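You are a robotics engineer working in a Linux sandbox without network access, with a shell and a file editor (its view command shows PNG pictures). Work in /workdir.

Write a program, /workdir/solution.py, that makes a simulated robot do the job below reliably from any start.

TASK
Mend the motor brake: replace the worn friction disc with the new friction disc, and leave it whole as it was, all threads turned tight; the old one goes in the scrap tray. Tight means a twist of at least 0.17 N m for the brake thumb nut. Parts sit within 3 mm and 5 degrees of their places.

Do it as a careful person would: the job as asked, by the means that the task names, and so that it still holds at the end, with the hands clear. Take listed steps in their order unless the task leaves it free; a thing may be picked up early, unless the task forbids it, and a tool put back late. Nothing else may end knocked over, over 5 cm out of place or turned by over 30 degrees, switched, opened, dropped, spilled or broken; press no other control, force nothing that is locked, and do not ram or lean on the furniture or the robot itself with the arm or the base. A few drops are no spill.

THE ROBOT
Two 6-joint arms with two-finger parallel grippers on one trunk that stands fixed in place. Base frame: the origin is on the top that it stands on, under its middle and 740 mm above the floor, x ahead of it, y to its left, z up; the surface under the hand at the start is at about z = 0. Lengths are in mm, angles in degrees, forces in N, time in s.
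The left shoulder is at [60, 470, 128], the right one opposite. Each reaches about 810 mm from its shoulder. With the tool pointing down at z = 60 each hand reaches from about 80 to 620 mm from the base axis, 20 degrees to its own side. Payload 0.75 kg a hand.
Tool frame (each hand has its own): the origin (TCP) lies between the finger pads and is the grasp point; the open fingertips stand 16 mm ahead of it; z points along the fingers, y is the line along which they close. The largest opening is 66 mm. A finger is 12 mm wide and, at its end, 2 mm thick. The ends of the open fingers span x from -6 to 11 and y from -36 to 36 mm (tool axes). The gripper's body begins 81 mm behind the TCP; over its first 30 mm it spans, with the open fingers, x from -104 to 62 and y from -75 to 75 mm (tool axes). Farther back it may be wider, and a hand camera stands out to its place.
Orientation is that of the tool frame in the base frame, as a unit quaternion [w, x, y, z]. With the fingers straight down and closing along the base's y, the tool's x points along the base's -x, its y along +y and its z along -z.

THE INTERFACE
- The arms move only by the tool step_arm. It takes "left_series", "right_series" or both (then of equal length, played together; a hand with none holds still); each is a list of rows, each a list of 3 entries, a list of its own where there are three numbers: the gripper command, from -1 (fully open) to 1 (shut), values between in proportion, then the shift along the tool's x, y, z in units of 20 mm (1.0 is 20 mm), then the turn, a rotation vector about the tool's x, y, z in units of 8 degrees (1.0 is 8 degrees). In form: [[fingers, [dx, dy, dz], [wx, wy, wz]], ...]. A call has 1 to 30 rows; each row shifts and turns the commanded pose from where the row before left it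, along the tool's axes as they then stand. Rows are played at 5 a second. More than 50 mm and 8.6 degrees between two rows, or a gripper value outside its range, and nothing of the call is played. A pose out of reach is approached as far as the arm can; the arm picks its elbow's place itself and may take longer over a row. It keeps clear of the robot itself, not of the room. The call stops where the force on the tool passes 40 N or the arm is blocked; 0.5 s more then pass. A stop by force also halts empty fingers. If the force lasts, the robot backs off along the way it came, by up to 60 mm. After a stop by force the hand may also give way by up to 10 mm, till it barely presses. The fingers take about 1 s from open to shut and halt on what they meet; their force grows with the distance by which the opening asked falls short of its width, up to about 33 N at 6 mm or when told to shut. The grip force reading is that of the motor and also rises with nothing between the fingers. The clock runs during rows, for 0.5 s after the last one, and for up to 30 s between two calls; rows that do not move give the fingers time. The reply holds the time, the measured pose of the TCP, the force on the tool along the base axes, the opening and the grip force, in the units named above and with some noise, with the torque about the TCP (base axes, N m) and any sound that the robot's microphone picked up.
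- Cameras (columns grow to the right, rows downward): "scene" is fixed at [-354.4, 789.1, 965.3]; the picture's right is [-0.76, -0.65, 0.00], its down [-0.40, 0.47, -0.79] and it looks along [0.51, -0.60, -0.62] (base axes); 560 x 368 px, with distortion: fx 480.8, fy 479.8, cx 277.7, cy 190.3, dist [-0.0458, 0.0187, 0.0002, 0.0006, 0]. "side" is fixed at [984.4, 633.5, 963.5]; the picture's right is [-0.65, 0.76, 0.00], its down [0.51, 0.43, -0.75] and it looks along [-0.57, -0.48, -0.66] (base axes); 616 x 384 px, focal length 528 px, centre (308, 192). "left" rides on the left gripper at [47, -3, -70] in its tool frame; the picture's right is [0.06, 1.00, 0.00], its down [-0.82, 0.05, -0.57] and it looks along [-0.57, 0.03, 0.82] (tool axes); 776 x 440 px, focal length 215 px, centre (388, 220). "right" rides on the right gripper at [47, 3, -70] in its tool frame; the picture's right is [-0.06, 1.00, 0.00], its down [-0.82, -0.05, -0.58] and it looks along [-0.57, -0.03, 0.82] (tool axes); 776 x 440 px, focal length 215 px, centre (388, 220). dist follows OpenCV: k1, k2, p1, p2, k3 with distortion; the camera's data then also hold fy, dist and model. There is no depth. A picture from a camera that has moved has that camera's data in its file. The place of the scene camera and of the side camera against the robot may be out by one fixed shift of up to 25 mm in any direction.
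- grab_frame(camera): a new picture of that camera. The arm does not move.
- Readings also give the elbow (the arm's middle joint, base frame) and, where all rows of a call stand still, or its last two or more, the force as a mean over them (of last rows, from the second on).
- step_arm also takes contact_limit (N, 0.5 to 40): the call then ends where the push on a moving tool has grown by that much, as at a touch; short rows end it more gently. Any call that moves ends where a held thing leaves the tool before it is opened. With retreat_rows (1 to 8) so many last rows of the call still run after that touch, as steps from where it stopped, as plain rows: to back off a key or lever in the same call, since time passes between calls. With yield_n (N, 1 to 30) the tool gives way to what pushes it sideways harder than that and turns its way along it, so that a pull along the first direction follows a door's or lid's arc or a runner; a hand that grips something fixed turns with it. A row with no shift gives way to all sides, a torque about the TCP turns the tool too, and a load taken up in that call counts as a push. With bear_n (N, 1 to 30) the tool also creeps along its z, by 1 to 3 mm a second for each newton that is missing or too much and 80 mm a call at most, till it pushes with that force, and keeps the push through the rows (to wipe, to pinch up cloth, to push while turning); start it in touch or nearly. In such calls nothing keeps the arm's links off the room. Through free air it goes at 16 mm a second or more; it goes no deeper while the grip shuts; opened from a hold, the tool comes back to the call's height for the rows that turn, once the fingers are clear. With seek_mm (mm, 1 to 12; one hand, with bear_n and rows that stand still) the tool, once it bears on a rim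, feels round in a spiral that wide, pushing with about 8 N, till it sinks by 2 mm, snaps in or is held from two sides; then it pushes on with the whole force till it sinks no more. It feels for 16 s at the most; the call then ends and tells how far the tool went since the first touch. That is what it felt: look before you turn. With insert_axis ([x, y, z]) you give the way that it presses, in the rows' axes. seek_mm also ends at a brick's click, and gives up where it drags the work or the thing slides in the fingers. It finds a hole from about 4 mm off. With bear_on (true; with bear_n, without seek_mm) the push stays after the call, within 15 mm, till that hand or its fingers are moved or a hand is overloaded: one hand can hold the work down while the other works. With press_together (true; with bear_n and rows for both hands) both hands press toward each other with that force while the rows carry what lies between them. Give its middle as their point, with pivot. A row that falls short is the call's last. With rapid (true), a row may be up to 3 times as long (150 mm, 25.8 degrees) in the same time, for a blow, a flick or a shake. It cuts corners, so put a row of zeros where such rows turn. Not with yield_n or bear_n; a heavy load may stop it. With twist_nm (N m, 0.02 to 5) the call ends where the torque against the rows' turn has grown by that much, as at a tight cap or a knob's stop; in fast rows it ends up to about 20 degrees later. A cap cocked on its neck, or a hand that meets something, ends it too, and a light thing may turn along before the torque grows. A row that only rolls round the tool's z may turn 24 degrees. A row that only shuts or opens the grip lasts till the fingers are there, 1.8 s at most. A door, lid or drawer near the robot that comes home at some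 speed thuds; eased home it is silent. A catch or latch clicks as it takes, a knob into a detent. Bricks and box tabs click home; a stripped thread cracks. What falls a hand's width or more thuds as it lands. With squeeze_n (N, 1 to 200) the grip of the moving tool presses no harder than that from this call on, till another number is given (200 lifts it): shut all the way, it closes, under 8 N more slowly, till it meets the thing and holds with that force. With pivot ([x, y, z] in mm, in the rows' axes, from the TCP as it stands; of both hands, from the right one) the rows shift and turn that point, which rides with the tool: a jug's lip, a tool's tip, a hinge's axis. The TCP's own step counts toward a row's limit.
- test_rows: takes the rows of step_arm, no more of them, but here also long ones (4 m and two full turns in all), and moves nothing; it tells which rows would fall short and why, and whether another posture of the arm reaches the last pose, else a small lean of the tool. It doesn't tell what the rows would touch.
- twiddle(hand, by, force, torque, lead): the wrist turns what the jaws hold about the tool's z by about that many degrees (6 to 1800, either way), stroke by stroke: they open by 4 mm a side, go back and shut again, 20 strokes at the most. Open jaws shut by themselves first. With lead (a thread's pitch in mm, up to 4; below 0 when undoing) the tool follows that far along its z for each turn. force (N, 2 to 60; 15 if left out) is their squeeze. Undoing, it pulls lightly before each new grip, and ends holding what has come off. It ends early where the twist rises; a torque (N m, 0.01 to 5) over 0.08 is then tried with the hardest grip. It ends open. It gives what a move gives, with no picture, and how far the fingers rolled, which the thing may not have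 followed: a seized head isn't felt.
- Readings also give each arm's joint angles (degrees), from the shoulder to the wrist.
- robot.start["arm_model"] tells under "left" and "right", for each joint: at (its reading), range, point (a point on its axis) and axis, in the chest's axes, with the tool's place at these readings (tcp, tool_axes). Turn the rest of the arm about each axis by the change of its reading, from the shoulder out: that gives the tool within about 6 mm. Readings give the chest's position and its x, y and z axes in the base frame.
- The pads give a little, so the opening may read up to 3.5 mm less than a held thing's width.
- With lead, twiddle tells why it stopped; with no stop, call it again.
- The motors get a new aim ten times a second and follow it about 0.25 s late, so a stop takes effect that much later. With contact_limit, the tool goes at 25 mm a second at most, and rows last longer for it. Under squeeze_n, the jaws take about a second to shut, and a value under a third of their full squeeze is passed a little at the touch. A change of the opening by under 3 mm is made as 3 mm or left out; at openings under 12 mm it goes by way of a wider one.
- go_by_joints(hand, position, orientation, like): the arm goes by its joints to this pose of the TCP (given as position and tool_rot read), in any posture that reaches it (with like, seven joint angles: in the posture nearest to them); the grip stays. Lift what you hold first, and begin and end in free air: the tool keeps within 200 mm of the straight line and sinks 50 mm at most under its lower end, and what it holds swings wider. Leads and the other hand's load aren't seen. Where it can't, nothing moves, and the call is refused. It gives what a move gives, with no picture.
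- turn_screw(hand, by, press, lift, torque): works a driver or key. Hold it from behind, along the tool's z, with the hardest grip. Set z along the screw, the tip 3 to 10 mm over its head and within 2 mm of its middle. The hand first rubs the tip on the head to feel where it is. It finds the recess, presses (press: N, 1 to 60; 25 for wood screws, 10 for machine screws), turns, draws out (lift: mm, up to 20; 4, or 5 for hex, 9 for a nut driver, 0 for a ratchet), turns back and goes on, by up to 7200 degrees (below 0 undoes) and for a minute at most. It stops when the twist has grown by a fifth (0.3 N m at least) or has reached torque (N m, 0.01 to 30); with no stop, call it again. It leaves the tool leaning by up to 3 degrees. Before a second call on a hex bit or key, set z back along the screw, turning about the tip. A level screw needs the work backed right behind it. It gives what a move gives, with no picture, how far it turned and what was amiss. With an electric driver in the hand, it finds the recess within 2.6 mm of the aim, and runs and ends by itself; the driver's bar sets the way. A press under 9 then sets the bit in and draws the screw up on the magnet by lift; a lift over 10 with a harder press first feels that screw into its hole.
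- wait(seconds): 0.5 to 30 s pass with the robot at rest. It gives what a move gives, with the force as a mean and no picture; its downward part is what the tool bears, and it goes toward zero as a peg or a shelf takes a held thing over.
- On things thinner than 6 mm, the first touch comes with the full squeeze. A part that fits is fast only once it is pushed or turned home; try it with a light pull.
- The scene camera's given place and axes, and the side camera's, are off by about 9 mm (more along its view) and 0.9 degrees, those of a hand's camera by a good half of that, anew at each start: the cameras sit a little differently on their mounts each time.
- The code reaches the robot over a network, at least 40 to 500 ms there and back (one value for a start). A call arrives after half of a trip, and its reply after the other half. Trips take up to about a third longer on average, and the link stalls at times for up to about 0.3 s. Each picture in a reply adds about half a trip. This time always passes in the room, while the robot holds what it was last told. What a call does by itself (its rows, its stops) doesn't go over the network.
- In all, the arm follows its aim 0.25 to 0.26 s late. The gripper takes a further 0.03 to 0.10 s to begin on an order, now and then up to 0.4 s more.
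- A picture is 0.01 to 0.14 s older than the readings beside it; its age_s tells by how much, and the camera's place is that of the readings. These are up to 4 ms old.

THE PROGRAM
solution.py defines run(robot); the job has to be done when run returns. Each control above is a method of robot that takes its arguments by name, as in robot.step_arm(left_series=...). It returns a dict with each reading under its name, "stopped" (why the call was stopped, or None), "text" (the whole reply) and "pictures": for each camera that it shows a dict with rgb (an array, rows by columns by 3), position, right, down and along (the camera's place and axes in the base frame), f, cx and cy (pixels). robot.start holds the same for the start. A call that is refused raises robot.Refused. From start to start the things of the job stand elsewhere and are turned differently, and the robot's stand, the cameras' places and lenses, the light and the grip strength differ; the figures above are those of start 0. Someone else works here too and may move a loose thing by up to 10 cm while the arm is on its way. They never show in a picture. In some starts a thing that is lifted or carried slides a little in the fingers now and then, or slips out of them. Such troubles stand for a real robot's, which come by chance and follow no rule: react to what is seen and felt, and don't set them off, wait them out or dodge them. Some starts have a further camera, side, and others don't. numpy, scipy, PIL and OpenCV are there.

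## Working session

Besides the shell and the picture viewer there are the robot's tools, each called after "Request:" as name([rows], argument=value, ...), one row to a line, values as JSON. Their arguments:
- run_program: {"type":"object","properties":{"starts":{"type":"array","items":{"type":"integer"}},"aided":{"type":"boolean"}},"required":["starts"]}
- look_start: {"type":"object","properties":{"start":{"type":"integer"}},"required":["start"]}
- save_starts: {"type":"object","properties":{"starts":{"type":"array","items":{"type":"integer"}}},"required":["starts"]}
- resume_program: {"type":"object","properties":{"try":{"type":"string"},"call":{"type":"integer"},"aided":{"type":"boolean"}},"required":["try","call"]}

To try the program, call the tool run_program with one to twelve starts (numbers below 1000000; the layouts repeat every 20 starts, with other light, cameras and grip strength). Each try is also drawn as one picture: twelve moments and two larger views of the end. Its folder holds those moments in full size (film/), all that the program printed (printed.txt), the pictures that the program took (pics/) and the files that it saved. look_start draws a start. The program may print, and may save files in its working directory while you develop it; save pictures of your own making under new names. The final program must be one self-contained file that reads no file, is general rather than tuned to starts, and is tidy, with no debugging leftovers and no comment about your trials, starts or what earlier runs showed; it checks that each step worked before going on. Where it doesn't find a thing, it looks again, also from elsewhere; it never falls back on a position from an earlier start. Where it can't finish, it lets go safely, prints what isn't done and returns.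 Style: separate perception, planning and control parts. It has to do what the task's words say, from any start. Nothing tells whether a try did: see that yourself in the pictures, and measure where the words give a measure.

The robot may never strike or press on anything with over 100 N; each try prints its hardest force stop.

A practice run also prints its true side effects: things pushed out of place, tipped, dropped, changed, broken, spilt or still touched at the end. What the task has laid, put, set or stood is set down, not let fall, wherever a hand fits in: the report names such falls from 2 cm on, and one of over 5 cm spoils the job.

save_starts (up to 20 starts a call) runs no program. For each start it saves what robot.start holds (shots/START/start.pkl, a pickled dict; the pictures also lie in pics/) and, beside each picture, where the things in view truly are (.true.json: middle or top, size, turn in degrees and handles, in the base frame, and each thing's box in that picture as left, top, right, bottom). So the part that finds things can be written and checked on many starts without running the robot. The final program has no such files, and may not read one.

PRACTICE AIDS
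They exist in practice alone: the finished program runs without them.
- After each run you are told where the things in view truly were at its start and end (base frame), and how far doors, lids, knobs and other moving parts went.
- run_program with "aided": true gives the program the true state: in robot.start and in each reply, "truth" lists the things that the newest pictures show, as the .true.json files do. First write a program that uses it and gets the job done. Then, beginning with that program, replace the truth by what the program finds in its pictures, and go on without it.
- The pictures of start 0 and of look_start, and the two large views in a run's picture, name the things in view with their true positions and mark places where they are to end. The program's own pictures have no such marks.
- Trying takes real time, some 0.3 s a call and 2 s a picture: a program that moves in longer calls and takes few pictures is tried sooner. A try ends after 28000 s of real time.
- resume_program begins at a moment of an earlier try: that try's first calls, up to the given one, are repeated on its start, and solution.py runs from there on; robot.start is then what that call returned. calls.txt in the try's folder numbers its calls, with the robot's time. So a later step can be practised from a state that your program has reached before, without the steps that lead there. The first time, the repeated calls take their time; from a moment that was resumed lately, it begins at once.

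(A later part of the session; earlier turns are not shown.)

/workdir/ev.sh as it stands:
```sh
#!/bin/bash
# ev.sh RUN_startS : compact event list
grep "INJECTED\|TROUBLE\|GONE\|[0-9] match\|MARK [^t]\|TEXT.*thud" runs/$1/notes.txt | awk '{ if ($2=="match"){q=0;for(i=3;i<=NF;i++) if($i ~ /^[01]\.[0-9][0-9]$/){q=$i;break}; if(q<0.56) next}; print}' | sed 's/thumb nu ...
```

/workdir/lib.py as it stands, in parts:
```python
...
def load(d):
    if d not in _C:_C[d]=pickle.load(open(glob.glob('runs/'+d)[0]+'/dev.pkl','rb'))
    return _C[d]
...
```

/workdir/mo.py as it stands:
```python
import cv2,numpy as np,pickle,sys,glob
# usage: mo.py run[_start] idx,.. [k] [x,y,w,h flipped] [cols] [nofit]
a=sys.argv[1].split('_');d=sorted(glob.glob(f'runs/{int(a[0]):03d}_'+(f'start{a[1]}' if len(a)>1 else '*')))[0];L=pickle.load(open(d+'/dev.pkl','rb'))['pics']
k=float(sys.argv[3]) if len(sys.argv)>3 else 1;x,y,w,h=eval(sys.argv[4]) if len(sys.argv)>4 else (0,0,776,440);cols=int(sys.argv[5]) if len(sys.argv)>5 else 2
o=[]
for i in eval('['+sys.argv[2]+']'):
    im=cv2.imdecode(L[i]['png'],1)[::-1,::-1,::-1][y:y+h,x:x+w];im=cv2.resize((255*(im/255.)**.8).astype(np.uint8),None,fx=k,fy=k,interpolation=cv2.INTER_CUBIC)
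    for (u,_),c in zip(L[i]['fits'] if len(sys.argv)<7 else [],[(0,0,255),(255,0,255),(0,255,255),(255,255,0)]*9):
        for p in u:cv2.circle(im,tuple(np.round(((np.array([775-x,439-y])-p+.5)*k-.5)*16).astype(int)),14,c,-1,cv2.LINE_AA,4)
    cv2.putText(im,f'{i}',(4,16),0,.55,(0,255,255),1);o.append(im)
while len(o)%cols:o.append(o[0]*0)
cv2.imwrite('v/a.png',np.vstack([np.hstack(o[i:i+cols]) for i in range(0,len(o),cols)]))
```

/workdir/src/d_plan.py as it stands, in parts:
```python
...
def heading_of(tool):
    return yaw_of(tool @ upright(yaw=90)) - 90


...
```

View /workdir/v/a.png

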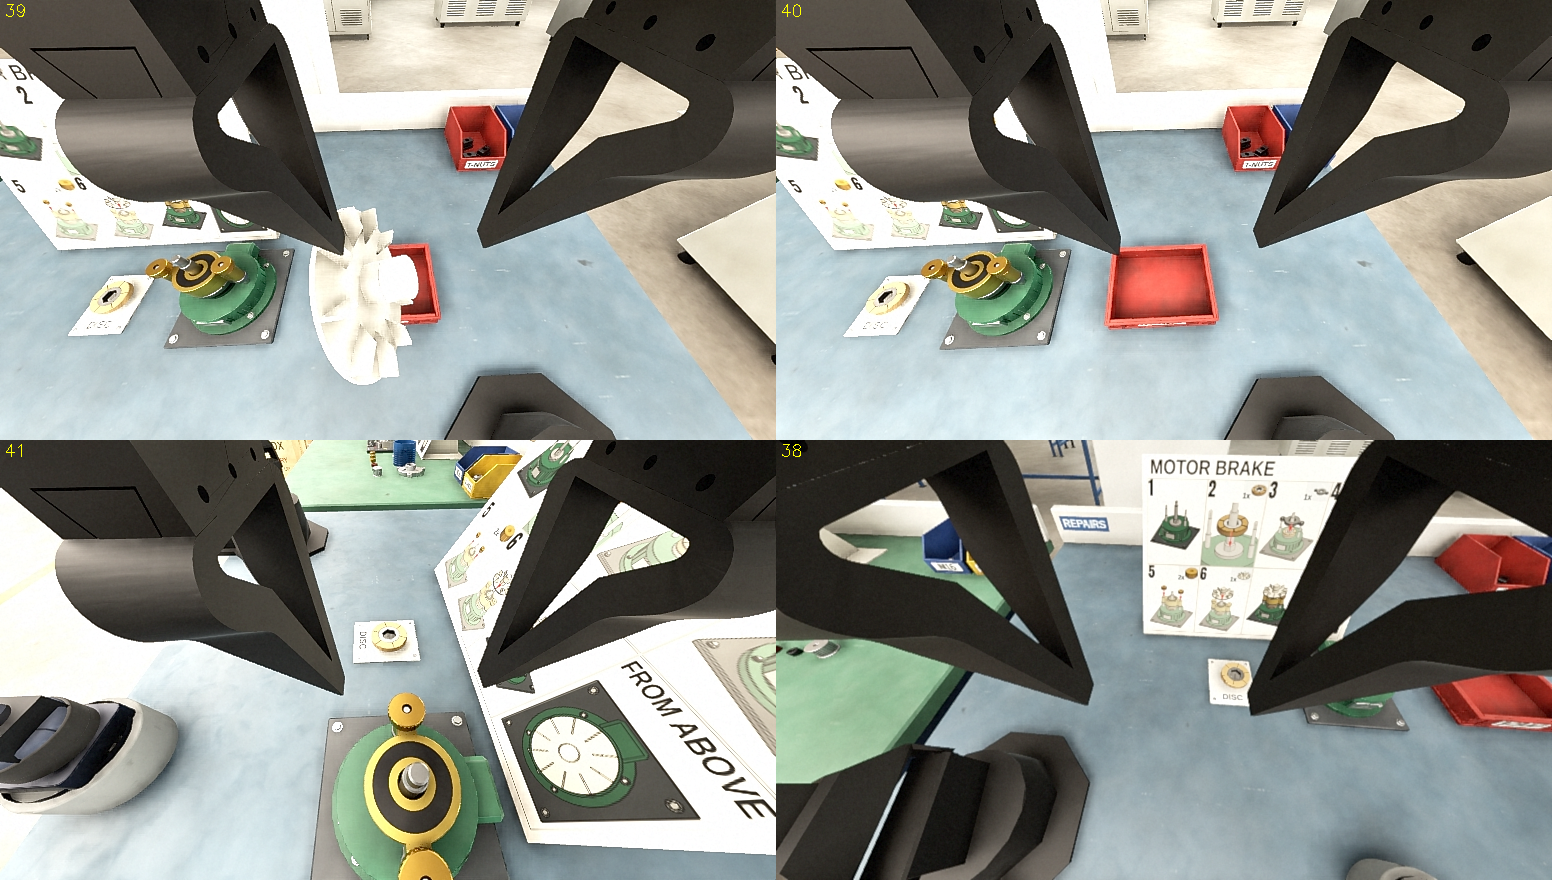

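```bash
cd /workdir && awk -F'|' '$1>=341 && $1<=374' runs/017_start52/notes.txt | grep -v "  match" | cut -c1-170; grep -l "magnet has left" runs/*/notes.txt; python3 - <<'E'
from lib import *
r=load('017_start52')['pics'][10]
print(r['truth'][:3])
E
```

```text
341|704 pic 44 left [100.5  163.69  60.81]
341|704 match right thumb nut 0.87 0 [ 99.78 163.2   -0.58   0.     0.   -73.75]
341|704 MARK set_aside right thumb nut cpu 19
343|711 pic 45 left [225.21 320.55 298.76]
345|716 pic 46 left [236.41  48.85 172.43]
345|716 look left 0.88 [-0.66  0.64 -0.15 -0.06  0.04 -0.02] off [-0.4   0.1  -0.45  0.7   3.48  1.12] [236.33  49.43   0.31]
347|718 pic 47 left [237.31  47.37 129.99]
347|718 look left 0.83 [-0.23  0.45 -0.01  0.03 -0.04  0.  ] off [-0.37  0.01 -0.31  0.65  3.43  1.16] [236.23  49.54   0.32]
349|722 settle [ 0.44 -0.14 -0.33  0.04  0.07 -0.05]
350|723 grip magnet 57.80
351|726 STOPPED stopped in row 5 (left hand): the held thing left the tool; the commanded pose is now the measured one
351|726 TROUBLE the magnet has left the fingers
351|726 MARK trouble cpu 19
360|737 pic 48 left [234.9   48.05 173.01]
360|737 look left 0.71 [ 0.12 -0.1  -0.08 -0.05  0.01 -0.05] off [-0.39  0.01 -0.3   0.68  3.38  1.08] [236.22  49.54   0.32]
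360|737 on brake magnet 0.00 0.98 1.00 [ 0.31 -0.22 -0.4   0.24  0.16  0.01]
360|737 on brake magnet 4.00 0.97 1.00 [ 0.31 -0.22 -0.3   0.21  0.16  0.01]
360|737 on brake magnet 8.00 0.97 1.00 [ 0.31 -0.21 -0.24  0.21  0.16 -0.  ]
360|737 on brake magnet 12.00 0.96 1.00 [ 0.3  -0.21 -0.14  0.18  0.17 -0.01]
360|737 on brake magnet 16.00 0.37 0.71 [ 0.18 -0.3   7.63 -0.58  0.2  -0.07]
360|737 on brake magnet 20.00 0.28 0.50 [ 0.12 -0.08 16.61 -0.17  0.13  0.33]
360|737 on brake magnet 24.00 0.26 0.46 [-0.07  0.32 20.08 -0.35 -0.09  0.89]
360|737 on brake magnet 28.00 0.22 0.42 [ 0.06  0.38 26.33 -0.22 -0.03  1.56]
360|737 on brake magnet 32.00 0.25 0.25 [-0.33  0.03 33.11 -0.05 -0.3   1.43]
360|737 on brake magnet 36.00 0.21 0.17 [-0.05 -0.05 36.09 -0.13 -0.06  2.41]
360|737 on brake magnet 40.00 0.21 0.17 [-0.08 -0.29 39.36  0.21 -0.06  2.52]
360|737 on brake magnet 44.00 0.25 0.17 [-0.3  -0.48 42.93  0.41 -0.32  1.89]
360|737 on brake magnet 48.00 0.19 0.12 [-0.3   0.02 47.52 -0.07 -0.25  1.52]
360|737 on brake magnet 52.00 0.22 0.12 [ 0.16  0.1  51.92 -0.05  0.22  2.23]
360|737 on brake magnet 56.00 0.18 0.08 [-0.31  0.22 55.46 -0.18 -0.24  1.23]
360|737 on brake magnet 60.00 0.18 0.08 [ 0.08 -0.65 59.38  0.49 -0.12  0.91]
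360|737 on brake magnet 64.00 0.15 0.08 [-0.41  0.1  63.14 -0.19 -0.35  0.54]
362|742 pic 49 left [225.52 318.11 300.91]
364|747 pic 50 left [235.15  47.81 170.61]
364|747 look left 0.87 [-0.43  0.35  0.27 -0.14 -0.14 -0.02] off [-0.32 -0.23  0.02  0.6   3.12  1.14] [236.23  49.53   0.32]
366|749 pic 51 left [236.28  48.45 130.17]
366|749 look left 0.86 [-0.05  0.14 -0.23 -0.   -0.05  0.01] off [-0.31 -0.26  0.12  0.55  3.03  1.17] [236.21  49.55   0.32]
368|753 settle [-0.05  1.81  0.1   0.23 -0.07  0.23]
369|754 settle [-0.36 -0.92  0.18 -0.55 -0.02 -0.  ]
370|756 settle [-0.18  0.32 -0.25 -0.2  -0.06 -0.03]
371|758 grip magnet 57.80
372|762 lifted 1.70 [ -0.2  -0.2 -12. ]
373|762 pic 52 left [235.92  48.4  183.74]
373|762 held magnet 0.96 [ 0.21  0.1  -0.61 -0.13  0.44  0.09]
373|762 look left 0.94 [-0.05 -0.21  0.08 -0.06  0.01  0.01] off [-0.31 -0.27  0.11  0.59  2.99  1.18] [236.2   49.57   0.32]
374|766 TEXT heard: thud
374|766 INJECTED magnet [  4.39 126.64 187.41]
374|766 TROUBLE the magnet has left the fingers
374|766 MARK trouble cpu 20
runs/014_start21/notes.txt
runs/014_start36/notes.txt
runs/017_start40/notes.txt
runs/017_start42/notes.txt
runs/017_start47/notes.txt
runs/017_start50/notes.txt
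runs/017_start52/notes.txt
[{'name': 'new friction disc', 'centre': [242.0, 246.0, 17.0], 'size': [52.0, 52.0, 9.0], 'yaw': -73.0, 'tilt': 0, 'foot_top_z': [12.0, 21.0]}, {'name': 'brake armature', 'centre': [245.0, 50.0, 71.0], 'size': [101.0, 58.0, 8.0], 'yaw': -90.0, 'tilt': 0, 'foot_top_z': [67.0, 75.0]}, {'name': 'brake magnet', 'centre': [245.0, 50.0, 89.0], 'size': [99.0, 58.0, 26.0], 'yaw': -90.0, 'tilt': 0, 'foot_top_z': [76.0, 102.0]}]
```

```bash
cd /workdir && grep -n "left the fingers\|slipped\|has left" runs/01[0-6]*/notes.txt | cut -c1-200
```

```text
runs/014_start21/notes.txt:179:240|541 TROUBLE the magnet has left the fingers
runs/014_start36/notes.txt:157:221|493 TROUBLE the magnet has left the fingers
runs/015_start21/notes.txt:398:501|1087 TROUBLE the left thumb nut has left the fingers
```

```bash
cd /workdir && awk -F'|' '$1>=236 && $1<=241' runs/014_start21/notes.txt | grep -v "  match" | cut -c1-170;echo; awk -F'|' '$1>=217 && $1<=222' runs/014_start36/notes.txt | grep -v "  match" | cut -c1-170; echo; awk -F'|' '$1>=490 && $1<=502' runs/015_start21/notes.txt | grep -v "  match" | cut -c1-170; python3 - <<'E'
from lib import *
D=load('017_start47')
for r in D['pics']:
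    if r['call'] in (150,153,162,166,179,278,281,305,399):
        print(r['call'],[(t['name'][-9:],t['centre'],t['yaw'],t['tilt']) for t in r['truth'] if 'nut' in t['name'] or 'new' in t['name'] or 'leaf' in t['name']])
E
```

```text
236|528 settle [ 0.43 -0.32 -0.33 -0.41  0.16 -0.11]
237|530 grip magnet 57.70
238|534 lifted 4.67 [-11.5 -21.5 -13.2]
239|534 pic 23 right [296.62  -5.96 187.55]
239|534 held magnet 0.95 [ 0.72 -0.14 -0.82  0.35  0.29 -0.01]
239|534 look right 0.94 [ 0.24  0.07  0.08  0.03 -0.05  0.01] off [-1.58 -1.09  1.27  1.41  0.9   5.7 ] [297.23  -6.59  -0.67]
240|541 STOPPED stopped in row 24 (right hand): the held thing left the tool; the commanded pose is now the measured one
240|541 TEXT heard: thud
240|541 TROUBLE the magnet has left the fingers
240|541 MARK trouble cpu 8

218|486 settle [-0.14  0.32 -2.11 -0.06  0.17 -0.23]
219|488 settle [0.2  0.25 0.29 0.16 0.17 0.31]
220|490 grip magnet 57.80
221|493 STOPPED stopped in row 9 (left hand): the held thing left the tool; the commanded pose is now the measured one
221|493 TROUBLE the magnet has left the fingers
221|493 MARK trouble cpu 8

491|1064 pic 62 right [296.15 -47.83 147.57]
491|1064 look right 0.87 [ 0.14 -0.1  -0.32  0.05  0.03 -0.  ] off [-1.64 -0.97  1.02  1.46  0.84  5.68] [297.45  -5.87  -0.7 ]
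491|1064 on brake right thumb nut 0 0.82 1.00 [ 0.06 -0.42  0.05  0.24  0.08  0.  ]
491|1064 on brake right thumb nut 3 0.84 1.00 [ 0.02 -0.63  0.55  0.29  0.09  0.  ]
491|1064 on brake right thumb nut 6 0.84 1.00 [-0.04 -0.86  1.09  0.35  0.07 -0.  ]
491|1064 tight 0.27 0.55
491|1064 MARK tighten right thumb nut cpu 16
494|1074 pic 63 left [168.45 285.88 100.77]
494|1074 match left thumb nut 1.00 1.00 [ 0.63  0.32  0.63 -0.01  0.01 -0.  ]
496|1076 pic 64 left [169.49 286.59  47.24]
496|1076 match left thumb nut 0.97 1.00 [-0.35 -0.11 -0.11  0.07  0.02 -0.  ]
498|1080 settle [-0.27  0.   -1.28  0.    0.1  -0.03]
499|1082 grip left thumb nut 22.60
501|1087 STOPPED stopped in row 7 (left hand): the held thing left the tool; the commanded pose is now the measured one
501|1087 TEXT heard: thud
501|1087 TROUBLE the left thumb nut has left the fingers
501|1087 MARK trouble cpu 16
150 [('tion disc', [217.0, 308.0, 15.0], -76.0, 16), ('thumb nut', [226.0, 225.0, 12.0], -87.0, 90), ('thumb nut', [195.0, 59.0, 109.0], -90.0, 0), ('e leaflet', [428.0, 245.0, 133.0], -106.0, 0), ('slot nut', [515.0, -378.0, 15.0], -80.0, 0), ('slot nut', [535.0, -424.0, 15.0], -53.0, 0)]
153 [('tion disc', [217.0, 308.0, 15.0], -76.0, 16), ('thumb nut', [226.0, 225.0, 12.0], -87.0, 90), ('thumb nut', [195.0, 59.0, 109.0], -90.0, 0), ('e leaflet', [428.0, 245.0, 133.0], -106.0, 0), ('slot nut', [515.0, -378.0, 15.0], -80.0, 0), ('slot nut', [535.0, -424.0, 15.0], -53.0, 0)]
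162 [('tion disc', [217.0, 308.0, 15.0], -76.0, 16), ('thumb nut', [226.0, 225.0, 12.0], -87.0, 90), ('thumb nut', [195.0, 59.0, 109.0], -90.0, 0), ('e leaflet', [428.0, 245.0, 133.0], -106.0, 0), ('slot nut', [515.0, -378.0, 15.0], -80.0, 0), ('slot nut', [535.0, -424.0, 15.0], -53.0, 0)]
166 [('tion disc', [217.0, 308.0, 15.0], -76.0, 16), ('thumb nut', [226.0, 225.0, 12.0], -87.0, 90), ('thumb nut', [195.0, 59.0, 109.0], -90.0, 0), ('e leaflet', [428.0, 245.0, 133.0], -106.0, 0), ('slot nut', [515.0, -378.0, 15.0], -80.0, 0), ('slot nut', [535.0, -424.0, 15.0], -53.0, 0)]
179 [('tion disc', [217.0, 308.0, 15.0], -76.0, 16), ('thumb nut', [226.0, 225.0, 12.0], -87.0, 90), ('thumb nut', [195.0, 59.0, 109.0], -90.0, 0), ('e leaflet', [428.0, 245.0, 133.0], -106.0, 0), ('slot nut', [515.0, -378.0, 15.0], -80.0, 0), ('slot nut', [535.0, -424.0, 15.0], -53.0, 0)]
278 [('tion disc', [217.0, 308.0, 15.0], -76.0, 16), ('thumb nut', [226.0, 225.0, 12.0], -87.0, 90), ('thumb nut', [59.0, 227.0, 7.0], -122.0, 0), ('e leaflet', [428.0, 245.0, 133.0], -106.0, 0), ('slot nut', [515.0, -378.0, 15.0], -80.0, 0), ('slot nut', [535.0, -424.0, 15.0], -53.0, 0)]
281 [('tion disc', [217.0, 308.0, 15.0], -76.0, 16), ('thumb nut', [226.0, 225.0, 12.0], -87.0, 90), ('thumb nut', [59.0, 227.0, 7.0], -122.0, 0), ('e leaflet', [428.0, 245.0, 133.0], -106.0, 0), ('slot nut', [515.0, -378.0, 15.0], -80.0, 0), ('slot nut', [535.0, -424.0, 15.0], -53.0, 0)]
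305 [('tion disc', [217.0, 308.0, 15.0], -76.0, 16), ('thumb nut', [226.0, 225.0, 12.0], -87.0, 90), ('thumb nut', [59.0, 227.0, 7.0], -122.0, 0), ('e leaflet', [428.0, 245.0, 133.0], -106.0, 0), ('slot nut', [515.0, -378.0, 15.0], -80.0, 0), ('slot nut', [535.0, -424.0, 15.0], -53.0, 0)]
399 [('tion disc', [217.0, 308.0, 15.0], -76.0, 16), ('thumb nut', [219.0, 219.0, 12.0], -95.0, 90), ('thumb nut', [59.0, 227.0, 7.0], -122.0, 0), ('e leaflet', [542.0, 257.0, 133.0], -81.0, 0), ('slot nut', [515.0, -378.0, 15.0], -80.0, 0), ('slot nut', [535.0, -424.0, 15.0], -53.0, 0)]
```

```bash
cd /workdir && ./ev.sh 017_start40 | sed -n 1,200p | grep -n -i -B2 -A12 "missed" | head -50; echo ======; ./ev.sh 017_start59 | grep -B6 -A3 "missed" | head -40; echo =====; ./ev.sh 017_start42 | grep -A14 "INJECTED worn"
```

```text
22-276|561 INJECTED right nut [ 0.56 -39.49 176.58]
23-276|561 TROUBLE the right nut has left the fingers
24:295|591 TROUBLE the fingers missed the right nut
25:316|624 TROUBLE the fingers missed the right nut
26:337|657 TROUBLE the fingers missed the right nut
27-337|657 GONE right nut
28-344|666 MARK recover
29-356|690 TEXT heard: thud
30-356|690 INJECTED magnet [-123.04 -142.27 189.62]
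31-356|690 TROUBLE the magnet has left the fingers
32-364|700 match magnet 0.90 0 [ 156.22 -119.61 -3.04 0. 0. 10.05]
33-367|707 match magnet 0.94 0 [ 158.45 -123.87 -2.91 0. 0. 9.66]
34-369|709 match magnet 0.92 0 [ 159.28 -124.36 -1.93 0. 0. 9.63]
35-383|732 match magnet 0.94 0 [ 91.73 -200.62 -3.78 0. 0. -6.96]
36-383|732 MARK set_aside magnet
37-395|757 TEXT heard: thud
38-395|757 INJECTED armature [ 86.23 -62.4 177.31]
======
310|448 TEXT heard: thud
310|448 INJECTED new disc [ 0.36 117.94 175.5 ]
310|448 TROUBLE the new disc has left the fingers
318|458 match new disc 0.88 0 [152.49 132.29 0.82 0. 0. 8.52]
320|463 match new disc 0.93 0 [153.27 131.29 -0.6 0. 0. -1.57]
322|465 match new disc 0.99 0 [154.01 131.26 -0.83 0. 0. 3.51]
330|479 TROUBLE the fingers missed the new disc
339|490 match new disc 0.96 0 [153.27 130.85 -2.06 0. 0. 3.32]
341|493 match new disc 0.99 0 [153.81 131.2 -0.79 0. 0. 3.62]
349|507 TROUBLE the fingers missed the new disc
358|519 match new disc 0.99 0 [153.39 131.04 -1.43 0. 0. 3.93]
360|521 match new disc 0.99 0 [153.93 131.17 -1.24 0. 0. 3.65]
368|535 TROUBLE the fingers missed the new disc
368|535 GONE new disc
375|545 MARK recover
376|549 MARK stand_clear
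=====
427|877 INJECTED worn disc [ 2. -100.67 175.93]
427|877 TROUBLE the worn disc has left the fingers
436|889 match worn disc 0.96 0 [380.37 42.49 -9.8 -33.9 28.1 45.49]
436|889 match worn disc 0.95 0 [347.04 -52.18 -2.05 0. 0. 3.2 ]
436|889 match worn disc 1.00 0 [ 507.91 -497.8 11.58 20.55 43.05 47.14]
438|895 TROUBLE the worn disc is not where it was
448|910 match worn disc 0.56 0 [24.47 -2.9 1.46 0. 0. 42.71]
448|910 match worn disc 0.83 0 [192.6 -30.67 -19.65 -27.37 49.79 0.78]
450|915 TROUBLE the worn disc is not where it was
463|938 match worn disc 0.91 0 [347.74 -48.14 -1.41 0. 0. 22.39]
466|948 match worn disc 1.00 0 [342.24 -42.9 -3.81 0. 0. 20.52]
468|950 TROUBLE the worn disc is not where it was
468|950 GONE worn disc
475|962 MARK recover
479|975 match new disc 0.94 0 [239.23 194.68 11.99 0. 0. 14.02]
```

```bash
cd /workdir && awk -F'|' '$1>=276 && $1<=296' runs/017_start40/notes.txt | grep -v "  match" | cut -c1-150; awk -F'|' '$1>=320 && $1<=331' runs/017_start59/notes.txt | cut -c1-150;  awk -F'|' '$1>=466 && $1<=468' runs/017_start42/notes.txt | cut -c1-150; python3 - <<'E'
from lib import *
for d,cs,key in (('017_start40',(285,286,287,288,289,290),'thumb'),('017_start59',(322,),'new'),('017_start42',(466,468),'worn')):
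  for i,r in enumerate(load(d)['pics']):
    if r['call'] in cs:
        print(d,i,r['call'],r['brake'][:2,3],[(t['name'][-9:],t['centre'],t['yaw'],t['tilt']) for t in r['truth'] if key in t['name']])
E
```

```text
276|561 INJECTED right thumb nut [  0.56 -39.49 176.58]
276|561 TROUBLE the right thumb nut has left the fingers
276|561 MARK trouble cpu 14
284|569 pic 31 right [297.98 -43.88 174.93]
284|569 look right 0.78 [ 0.19 -0.32  0.62  0.03  0.01 -0.09] off [-0.63 -1.36  1.04  2.01 -1.65  2.63] [297.62  -2.62  -0.22]
284|569 on brake right thumb nut 0.00 0.87 1.00 [-0.18  0.15  5.67 -0.01 -0.03  0.  ]
284|569 on brake right thumb nut 4.00 0.89 1.00 [-0.16 -0.03  6.22  0.04 -0.02 -0.  ]
284|569 on brake right thumb nut 8.00 0.87 1.00 [-0.14 -0.2   6.73  0.08 -0.02  0.  ]
284|569 on brake right thumb nut 12.00 0.87 1.00 [-0.11 -0.38  7.23  0.12 -0.01 -0.  ]
284|569 on brake right thumb nut 16.00 0.89 1.00 [-0.08 -0.54  7.7   0.15 -0.   -0.  ]
284|569 on brake right thumb nut 20.00 0.24 0.88 [-0.47  0.02 22.57  0.05 -0.21  0.  ]
284|569 on brake right thumb nut 24.00 0.21 0.83 [ 0.59 -0.05 23.06  0.02  0.27 -0.  ]
284|569 on brake right thumb nut 28.00 0.26 0.75 [ 0.17 -0.04 26.55 -0.01  0.07 -0.  ]
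284|569 on brake right thumb nut 32.00 0.29 0.83 [ 0.05  0.07 31.42 -0.03  0.04  0.  ]
284|569 on brake right thumb nut 36.00 0.18 0.71 [ 0.01 -0.11 35.61  0.03  0.04  0.  ]
286|574 pic 32 right [ 226.45 -318.87  300.33]
288|578 pic 33 right [297.39 -44.68 172.42]
288|578 look right 0.86 [-0.03 -0.   -0.05  0.02  0.04 -0.04] off [-0.64 -1.37  1.05  2.05 -1.66  2.65] [297.62  -2.61  -0.22]
290|580 pic 34 right [297.54 -43.71 150.33]
290|580 look right 0.86 [-0.2  -0.05 -0.16 -0.01 -0.01  0.01] off [-0.62 -1.39  1.12  2.04 -1.7   2.66] [297.54  -2.66  -0.23]
292|585 settle [-0.66  0.41 -0.19  0.07  0.18 -0.14]
293|586 settle [ 0.42 -0.29 -0.53 -0.14 -0.09  0.23]
294|589 stroke 0.11 18.60 [ 7.6  -6.61  0.77] [ 3.6 -4.6  1.6]
295|591 TROUBLE the fingers missed the right thumb nut
295|591 MARK trouble cpu 15
320|463 pic 77 left [152.03 129.44 109.67]
320|463   match new disc 0 0.89 1.00 [ 0.89 -1.11 -1.74  0.03  0.03 -3.51]
320|463   match new disc 0 0.87 1.00 [ 0.88 -1.09 -1.65  0.03  0.05 48.35]
320|463   match new disc 0 0.87 1.00 [  0.87  -1.03  -1.5   -0.03   0.04 -11.72]
320|463   match new disc 0 0.93 1.00 [  0.77  -1.    -1.42   0.59   1.21 -10.09]
320|463 match new disc 0.93 0 [153.27 131.29  -0.6    0.     0.    -1.57]
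322|465 pic 78 left [154.67 127.93  40.41]
322|465   match new disc 0 0.99 1.00 [ 0.74 -0.03 -0.23  0.18 -0.03  5.07]
322|465 match new disc 0.99 0 [154.01 131.26  -0.83   0.     0.     3.51]
324|468 settle [  2.47  10.94 -18.66   3.44   0.79   3.08]
325|470 settle [  1.84  11.33 -18.65   3.54   1.03   3.25]
326|471 settle [  2.24  11.15 -18.86   3.44   0.86   3.11]
327|473 settle [  2.66  11.14 -18.69   3.41   0.7    2.99]
328|475 settle [  2.15  10.95 -18.57   3.37   0.9    3.2 ]
329|477 grip new disc 0.00
330|479 TROUBLE the fingers missed the new disc
330|479 MARK trouble cpu 40
466|948 pic 70 right [347.5  -47.57  93.05]
466|948   match worn disc 0 1.00 0.83 [-5.5   5.24 -2.41  0.03  0.15 -1.87]
466|948   match worn disc 0 0.82 0.75 [-5.63  5.27 -2.6   0.07  0.12 37.62]
466|948   match worn disc 0 0.81 0.75 [ -5.58   5.26  -2.44   0.01   0.12 -22.24]
466|948   match worn disc 0 0.64 0.83 [-0.86 -1.66 -0.1   0.07  0.02 10.1 ]
466|948 match worn disc 1.00 0 [342.24 -42.9   -3.81   0.     0.    20.52]
468|950 pic 71 right [341.82 -41.07  34.8 ]
468|950   match worn disc 0 0.86 0.50 [-0.21  0.12  1.59  0.12  0.39 -0.3 ]
468|950   match worn disc 0 0.49 0.71 [ 2.2  -5.95  1.3   0.02  0.08  0.56]
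468|950   match worn disc 0 0.49 0.58 [ 7.91 -2.07  0.36 -0.07  0.06 -4.29]
468|950   match worn disc 0 0.47 0.75 [ 5.27  3.3   0.96 -0.04  0.04 -9.71]
468|950 match worn disc 0.49 0 [344.44 -48.85  -2.51   0.     0.    21.08]
468|950 TROUBLE the worn disc is not where it was
468|950 MARK trouble cpu 27
468|950 GONE worn disc
017_start40 32 286 [297.62  -2.62] [('thumb nut', [164.0, 235.0, 7.0], 179.0, 0), ('thumb nut', [295.0, -41.0, 115.0], -124.0, 0)]
017_start40 33 288 [297.62  -2.62] [('thumb nut', [164.0, 235.0, 7.0], 179.0, 0), ('thumb nut', [295.0, -41.0, 115.0], -124.0, 0)]
017_start40 34 290 [297.62  -2.61] [('thumb nut', [164.0, 235.0, 7.0], 179.0, 0), ('thumb nut', [295.0, -41.0, 115.0], -124.0, 0)]
017_start59 78 322 [198.37  -0.96] [('tion disc', [150.0, 132.0, 5.0], -146.0, 0)]
017_start42 70 466 [237.98  -3.9 ] [('tion disc', [352.0, -42.0, 5.0], -130.0, 180)]
017_start42 71 468 [237.98  -3.9 ] [('tion disc', [352.0, -42.0, 5.0], -130.0, 180)]
```

```bash
cd /workdir; grep "stroke\|settle\|grip\|free" runs/017_start40/notes.txt | awk -F'|' '$1>=195 && $1<=340' | cut -c1-110 | (head -8; echo ...; tail -22); python3 mo.py 17_40 34,35,38 1.5 238,120,300,300 3 nofit; cp v/a.png v/b.png; python3 mo.py 17_59 77,78 1 0,0,776,440 2 nofit; cp v/a.png v/c.png; python3 mo.py 17_42 70,71 1 0,0,776,440 2 nofit; python3 -c "
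import cv2,numpy as np
a,b,c=[cv2.imread('v/%s.png'%k) for k in 'abc']
b=cv2.copyMakeBorder(b,0,0,0,a.shape[1]-b.shape[1],0)
cv2.imwrite('v/a.png',np.vstack([b,c,a]))"
```

```text
204|404 settle [-0.46 -0.83  1.05 -0.01  0.03  0.15]
205|405 settle [-0.02  0.37 -0.9   0.36 -0.15 -0.06]
206|408 stroke 0.07 22.60 [-0.22  0.19  1.21] [ 7.5 12.5  6. ]
208|413 stroke -0.01 22.60 [0.01 0.02 1.12] [1.4 2.7 0. ]
210|417 stroke 0.08 22.60 [ 0.13 -0.01  1.34] [1.1 0.6 0. ]
212|422 stroke 0.04 22.90 [0.04 0.03 1.03] [-4.  -7.1 -0.3]
214|426 settle [-0.16 -0.35  0.72 -0.09  0.09 -0.28]
215|428 stroke 0.03 22.60 [-0.05  0.16 -0.35] [ 0.9  2.2 -0.4]
...
```

View /workdir/v/a.png

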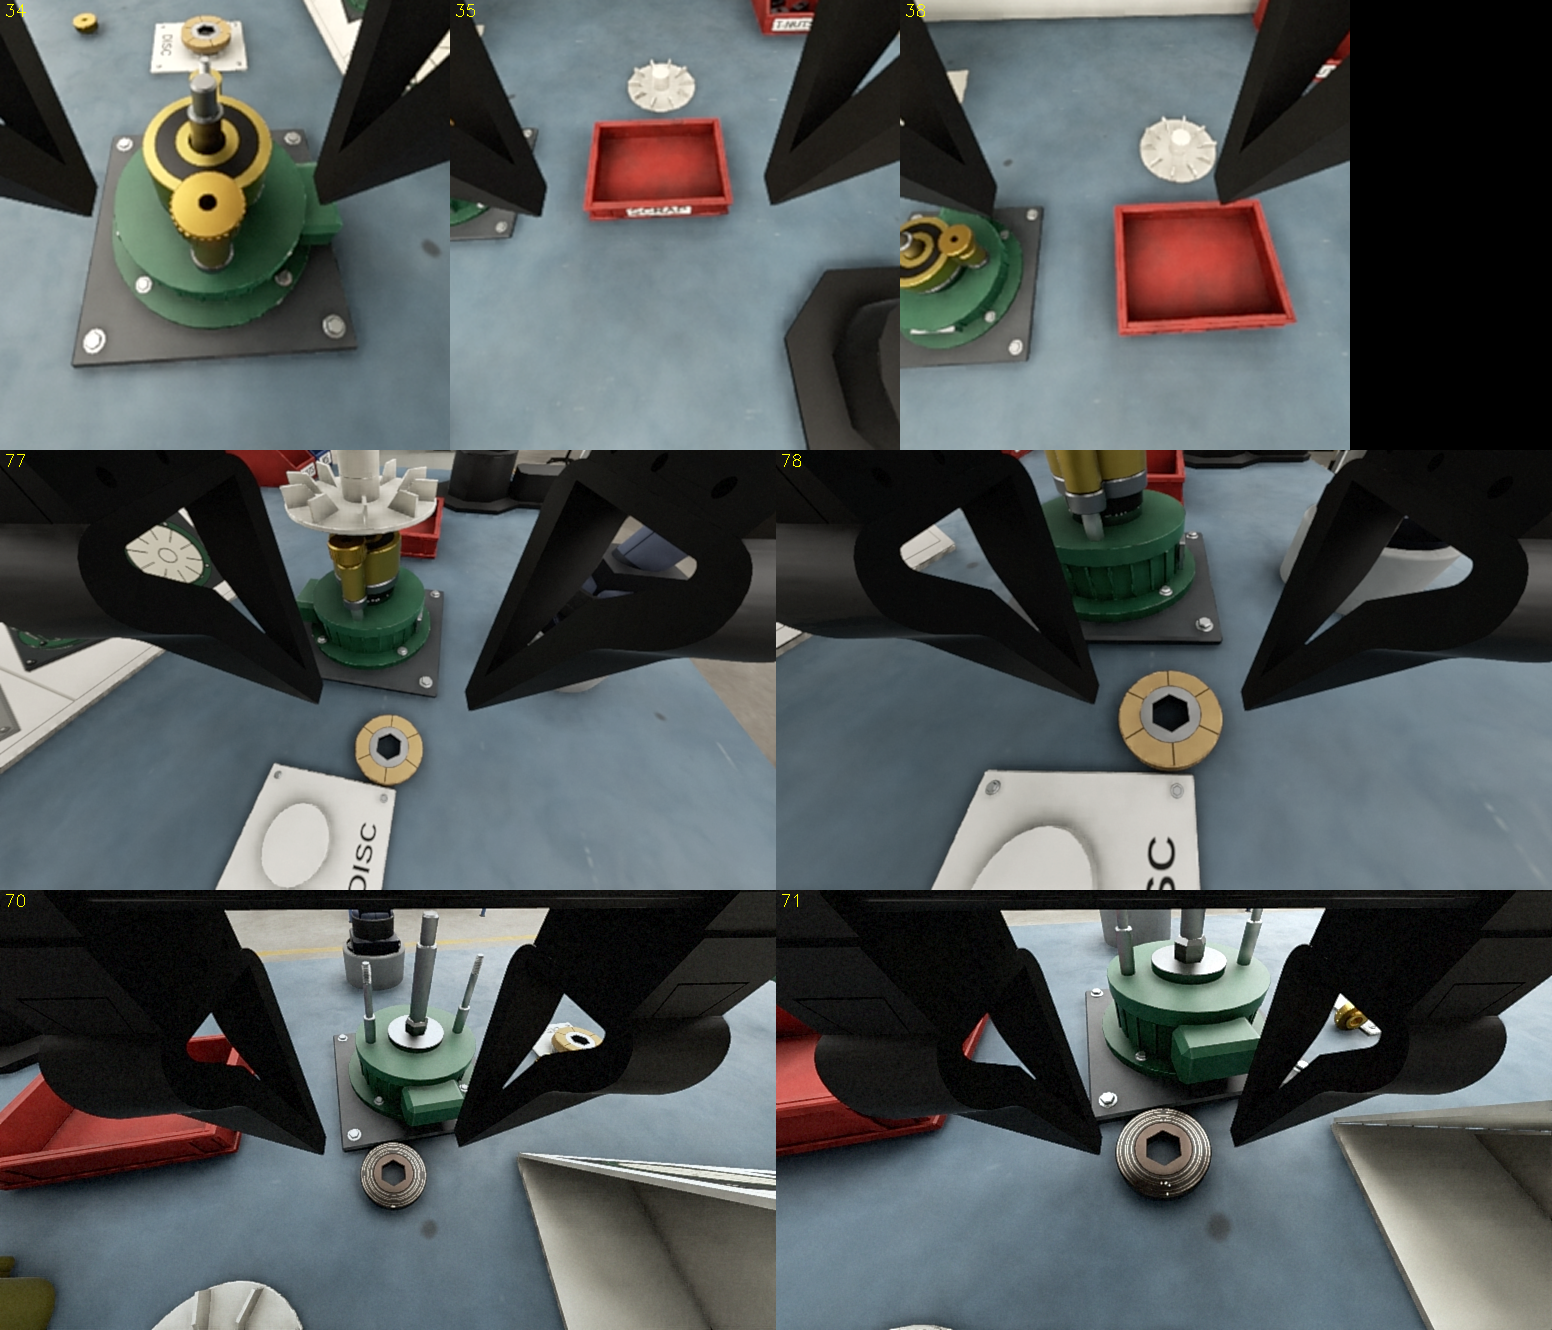

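```bash
cd /workdir && grep "stroke\|settle\|grip\|free\|lifted\|held" runs/017_start40/notes.txt | awk -F'|' '$1>=255 && $1<=340' | cut -c1-110; python3 - <<'E'
from lib import *
D=load('017_start40')
for i,r in enumerate(D['pics']):
    if 195<r['call']<340:print(i,r['call'],r['hand'],r['joints'],heading_of(r['tool']))
for c,(t,st) in D['marks'].items():
    if 270<c<340:print(c,t,st['arms'][1]['joints'],st['arms'][1]['text'][:900],st['parts'][2])
E
```

```text
257|524 settle [ 0.19 -1.65 -0.51 -0.58  0.   -0.2 ]
258|525 settle [ 0.52  2.    1.76  0.32 -0.05  0.15]
259|526 settle [-0.41 -0.67 -0.24 -0.34  0.23  0.04]
260|528 settle [ 0.23  0.34 -0.21 -0.05 -0.01  0.07]
261|530 stroke 0.01 22.60 [ 0.29 -0.27  0.51] [2.3 3.6 0.6]
263|535 stroke 0.03 22.60 [-0.12  0.34  1.25] [-0.9 -1.6 -0.1]
265|540 stroke 0.03 22.60 [-0.2   0.56  1.74] [0.7 2.6 0. ]
267|545 stroke 0.03 22.60 [0.1  0.4  1.84] [3.3 4.4 0.7]
269|551 settle [ 0.12  1.02  0.11 -0.05  0.16 -0.11]
270|552 settle [ 0.27 -1.   -0.18 -0.67  0.12  0.16]
271|554 settle [ 0.21 -0.25 -1.34 -0.39  0.12 -0.24]
272|555 grip right thumb nut 22.60
273|557 free? 12.24
274|558 lifted 1.40 [ -7.9 -14.1  -4.5]
275|558 held right thumb nut 0.87 [-0.83 -0.1  -0.78  0.09  0.18 -0.  ]
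292|585 settle [-0.66  0.41 -0.19  0.07  0.18 -0.14]
293|586 settle [ 0.42 -0.29 -0.53 -0.14 -0.09  0.23]
294|589 stroke 0.11 18.60 [ 7.6  -6.61  0.77] [ 3.6 -4.6  1.6]
310|614 settle [-0.26  0.55  1.36  0.02  0.19  0.08]
311|615 settle [-0.25  0.06 -2.54 -0.03  0.13  0.08]
312|616 settle [ 1.01 -1.06 -0.01 -0.41 -0.12 -0.4 ]
313|618 settle [-0.58 -0.17 -0.08 -0.31  0.06  0.11]
314|619 settle [ 0.12  0.05  0.42 -0.13  0.17  0.06]
315|622 stroke 0.13 19.10 [ 7.57 -6.57 -0.22] [ 3.5 -2.7 -0.8]
331|646 settle [-0.26  0.87  0.37  0.22  0.1  -0.01]
332|648 settle [-0.02 -1.73 -0.65 -0.46  0.09  0.03]
333|650 settle [ 0.94  0.79  0.26  0.23 -0.2   0.03]
334|651 settle [-1.16 -0.6  -1.78 -0.14  0.31 -0.01]
335|652 settle [ 0.12 -0.21 -0.12 -0.08  0.    0.04]
336|655 stroke 0.13 19.10 [ 7.37 -6.57  0.12] [6.7 1.8 5.2]
26 196 left [ 65.49  -8.9  135.27  -1.38  53.58   0.93] -65.31001029563195
27 198 right [ 43.03 -23.43  99.22  -2.01 105.32  39.88] 0.021441287017111677
28 200 right [ 61.54  27.69  62.2   -2.32  91.93 -31.42] 89.79819291128791
29 202 right [ 61.5   28.12  66.95  -1.99  87.15 -31.59] 89.8471545247184
30 275 right [ 61.47  27.52  65.79  -1.92  87.8  -31.44] 89.60529187119153
31 284 right [ 61.38  27.55  61.93  -1.92  91.91 -31.51] 89.67404833547744
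32 286 right [ 43.05 -22.34  98.49  -2.17 105.81  39.7 ] 0.004436628758810457
33 288 right [ 61.5   28.07  61.69  -2.09  92.49 -31.72] 89.90770061746645
34 290 right [ 61.53  28.03  65.97  -2.08  87.77 -31.59] 89.78073011108577
35 304 right [ 73.18 -23.55 101.3   -2.12 104.11  69.51] 0.3157647367951597
36 306 right [ 61.46  27.86  61.96  -2.12  92.15 -31.51] 89.64210661391465
37 308 right [ 61.61  27.79  65.97  -2.03  87.77 -31.61] 89.8438042399116
38 325 right [ 58.38   2.41  73.79  -1.9  105.78  54.89] 0.19574389263340208
39 327 right [ 61.47  28.08  61.47  -2.22  92.46 -31.59] 89.73132474574248
40 329 right [ 61.58  27.98  65.94  -2.08  87.99 -31.58] 89.80494008624001
276 trouble [ 61.44  27.69  61.4   -1.88  92.01 -31.52] time_s: 561.4
left_position: [224.8, 325.8, 296.5]
left_tool_rot: [0.006, -0.011, 1.0, 0.013]
left_ft_force: [0.4, -0.4, 0.5]
left_mean force: [0.17, -0.08, -0.09]
left_ft_torque: [0.02, -0.02, 0.0]
left_width: 66.1
left_finger_force: 0.1
left_joint angles: [42.6, -24.6, 0.0, 101.0, -1.6, 104.2, 43.5]
left_elbow: [8.0, 517.9, 425.8]
right_position: [299.2, -44.2, 171.1]
right_tool_rot: [0.005, 0.725, -0.689, 0.018]
right_ft_force: [-3.2, -4.7, -5.2]
right_mean force: [-3.75, -5.98, -6.03]
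right_ft_torque: [0.23, -0.2, -0.01]
right_width: 0.0
right_finger_force: 26.3
right_joint angles: [61.4, 27.7, 0.0, 61.4, -1.9, 92.0, -31.5]
right_elbow: [152.2, -301.1, 366.0]
right joints allow a turn about the tool's z of: [200.0, -140.0]
chest position: [0.0, -0.1, 127.9]
chest axes: [[1.0, 0.0, 0.0], [0.0, 1.0, 0.0], [0.0, 0.0, 1.0]] ('lost', array([[  1.  ,   0.01,   0.  , 298.36],
       [ -0.01,   1.  ,  -0.  , -41.52],
       [ -0.  ,   0.  ,   1.  , 155.32],
       [  0.  ,   0.  ,   0.  ,   1.  ]]), 5.5, 0)
295 trouble [61.51 28.57 68.99 -2.02 84.3  20.09] time_s: 591.1
left_position: [225.1, 325.9, 297.1]
left_tool_rot: [0.006, -0.011, 1.0, 0.013]
left_ft_force: [-0.6, -0.8, -1.0]
left_mean force: [-0.26, 0.57, -0.08]
left_ft_torque: [-0.01, -0.03, 0.03]
left_width: 66.1
left_finger_force: 0.1
left_joint angles: [42.6, -24.6, 0.0, 100.8, -1.6, 104.3, 43.5]
left_elbow: [8.0, 517.9, 425.8]
right_position: [298.4, -45.6, 124.0]
right_tool_rot: [0.0, -0.355, 0.934, -0.024]
right_ft_force: [-1.9, -4.2, -2.2]
right_mean force: [-0.84, -2.34, -1.73]
right_ft_torque: [0.09, -0.08, 0.05]
right_width: 34.5
right_finger_force: 0.0
right_joint angles: [61.5, 28.6, 0.0, 69.0, -2.0, 84.3, 20.1]
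right_elbow: [153.0, -297.9, 362.9]
right joints allow a turn about the tool's z of: [150.0, -190.0]
chest position: [0.0, -0.1, 127.9]
chest axes: [[1.0, 0.0, 0.0], [0.0, 1.0, 0.0], [0.0, 0.0, 1.0]] ('brake', array([[  1.  ,   0.01,   0.  , 298.36],
       [ -0.01,   1.  ,  -0.  , -41.52],
       [ -0.  ,   0.  ,   1.  , 155.32],
       [  0.  ,   0.  ,   0.  ,   1.  ]]), np.float64(6.221978369401597), 0)
316 trouble [61.52 28.53 69.35 -2.18 84.03 20.22] time_s: 624.1
left_position: [225.1, 326.0, 298.3]
left_tool_rot: [0.006, -0.011, 1.0, 0.013]
left_ft_force: [-0.8, -0.7, 0.0]
left_mean force: [-0.36, 0.24, 0.14]
left_ft_torque: [0.0, 0.0, 0.03]
left_width: 66.1
left_finger_force: 0.0
left_joint angles: [42.5, -24.5, 0.0, 100.6, -1.6, 104.4, 43.4]
left_elbow: [8.0, 517.9, 425.8]
right_position: [298.5, -46.3, 122.5]
right_tool_rot: [0.0, -0.354, 0.935, -0.025]
right_ft_force: [0.7, -0.1, -0.4]
right_mean force: [0.23, -0.19, -0.89]
right_ft_torque: [-0.05, 0.07, 0.0]
right_width: 34.2
right_finger_force: 0.1
right_joint angles: [61.5, 28.5, 0.0, 69.3, -2.2, 84.0, 20.2]
right_elbow: [153.3, -298.1, 363.2]
right joints allow a turn about the tool's z of: [150.0, -190.0]
chest position: [0.0, -0.1, 127.9]
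chest axes: [[1.0, 0.0, 0.0], [0.0, 1.0, 0.0], [0.0, 0.0, 1.0]] ('brake', array([[  1.  ,   0.01,   0.  , 298.36],
       [ -0.01,   1.  ,  -0.  , -41.52],
       [ -0.  ,   0.  ,   1.  , 155.32],
       [  0.  ,   0.  ,   0.  ,   1.  ]]), np.float64(6.221978369401597), 0)
337 trouble [61.55 28.53 69.21 -2.07 84.09 20.22] time_s: 657.3
left_position: [225.1, 325.7, 299.1]
left_tool_rot: [0.009, -0.011, 1.0, 0.012]
left_ft_force: [0.3, 0.0, -0.3]
left_mean force: [0.33, -0.24, 0.29]
left_ft_torque: [-0.02, 0.01, -0.02]
left_width: 66.1
left_finger_force: 0.1
left_joint angles: [42.6, -24.6, 0.0, 100.5, -1.7, 104.4, 43.4]
left_elbow: [8.0, 517.9, 425.8]
right_position: [298.2, -45.7, 123.2]
right_tool_rot: [0.0, -0.354, 0.935, -0.024]
right_ft_force: [4.1, 6.8, 3.5]
right_mean force: [0.31, 0.31, -0.36]
right_ft_torque: [-0.29, 0.07, 0.05]
right_width: 34.2
right_finger_force: 0.0
right_joint angles: [61.5, 28.5, 0.0, 69.2, -2.1, 84.1, 20.2]
right_elbow: [153.1, -297.9, 362.9]
right joints allow a turn about the tool's z of: [150.0, -190.0]
chest position: [0.0, -0.1, 127.9]
chest axes: [[1.0, 0.0, 0.0], [0.0, 1.0, 0.0], [0.0, 0.0, 1.0]] ('brake', array([[  1.  ,   0.01,   0.  , 298.36],
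       [ -0.01,   1.  ,  -0.  , -41.52],
       [ -0.  ,   0.  ,   1.  , 155.32],
       [  0.  ,   0.  ,   0.  ,   1.  ]]), np.float64(6.221978369401597), 0)
```

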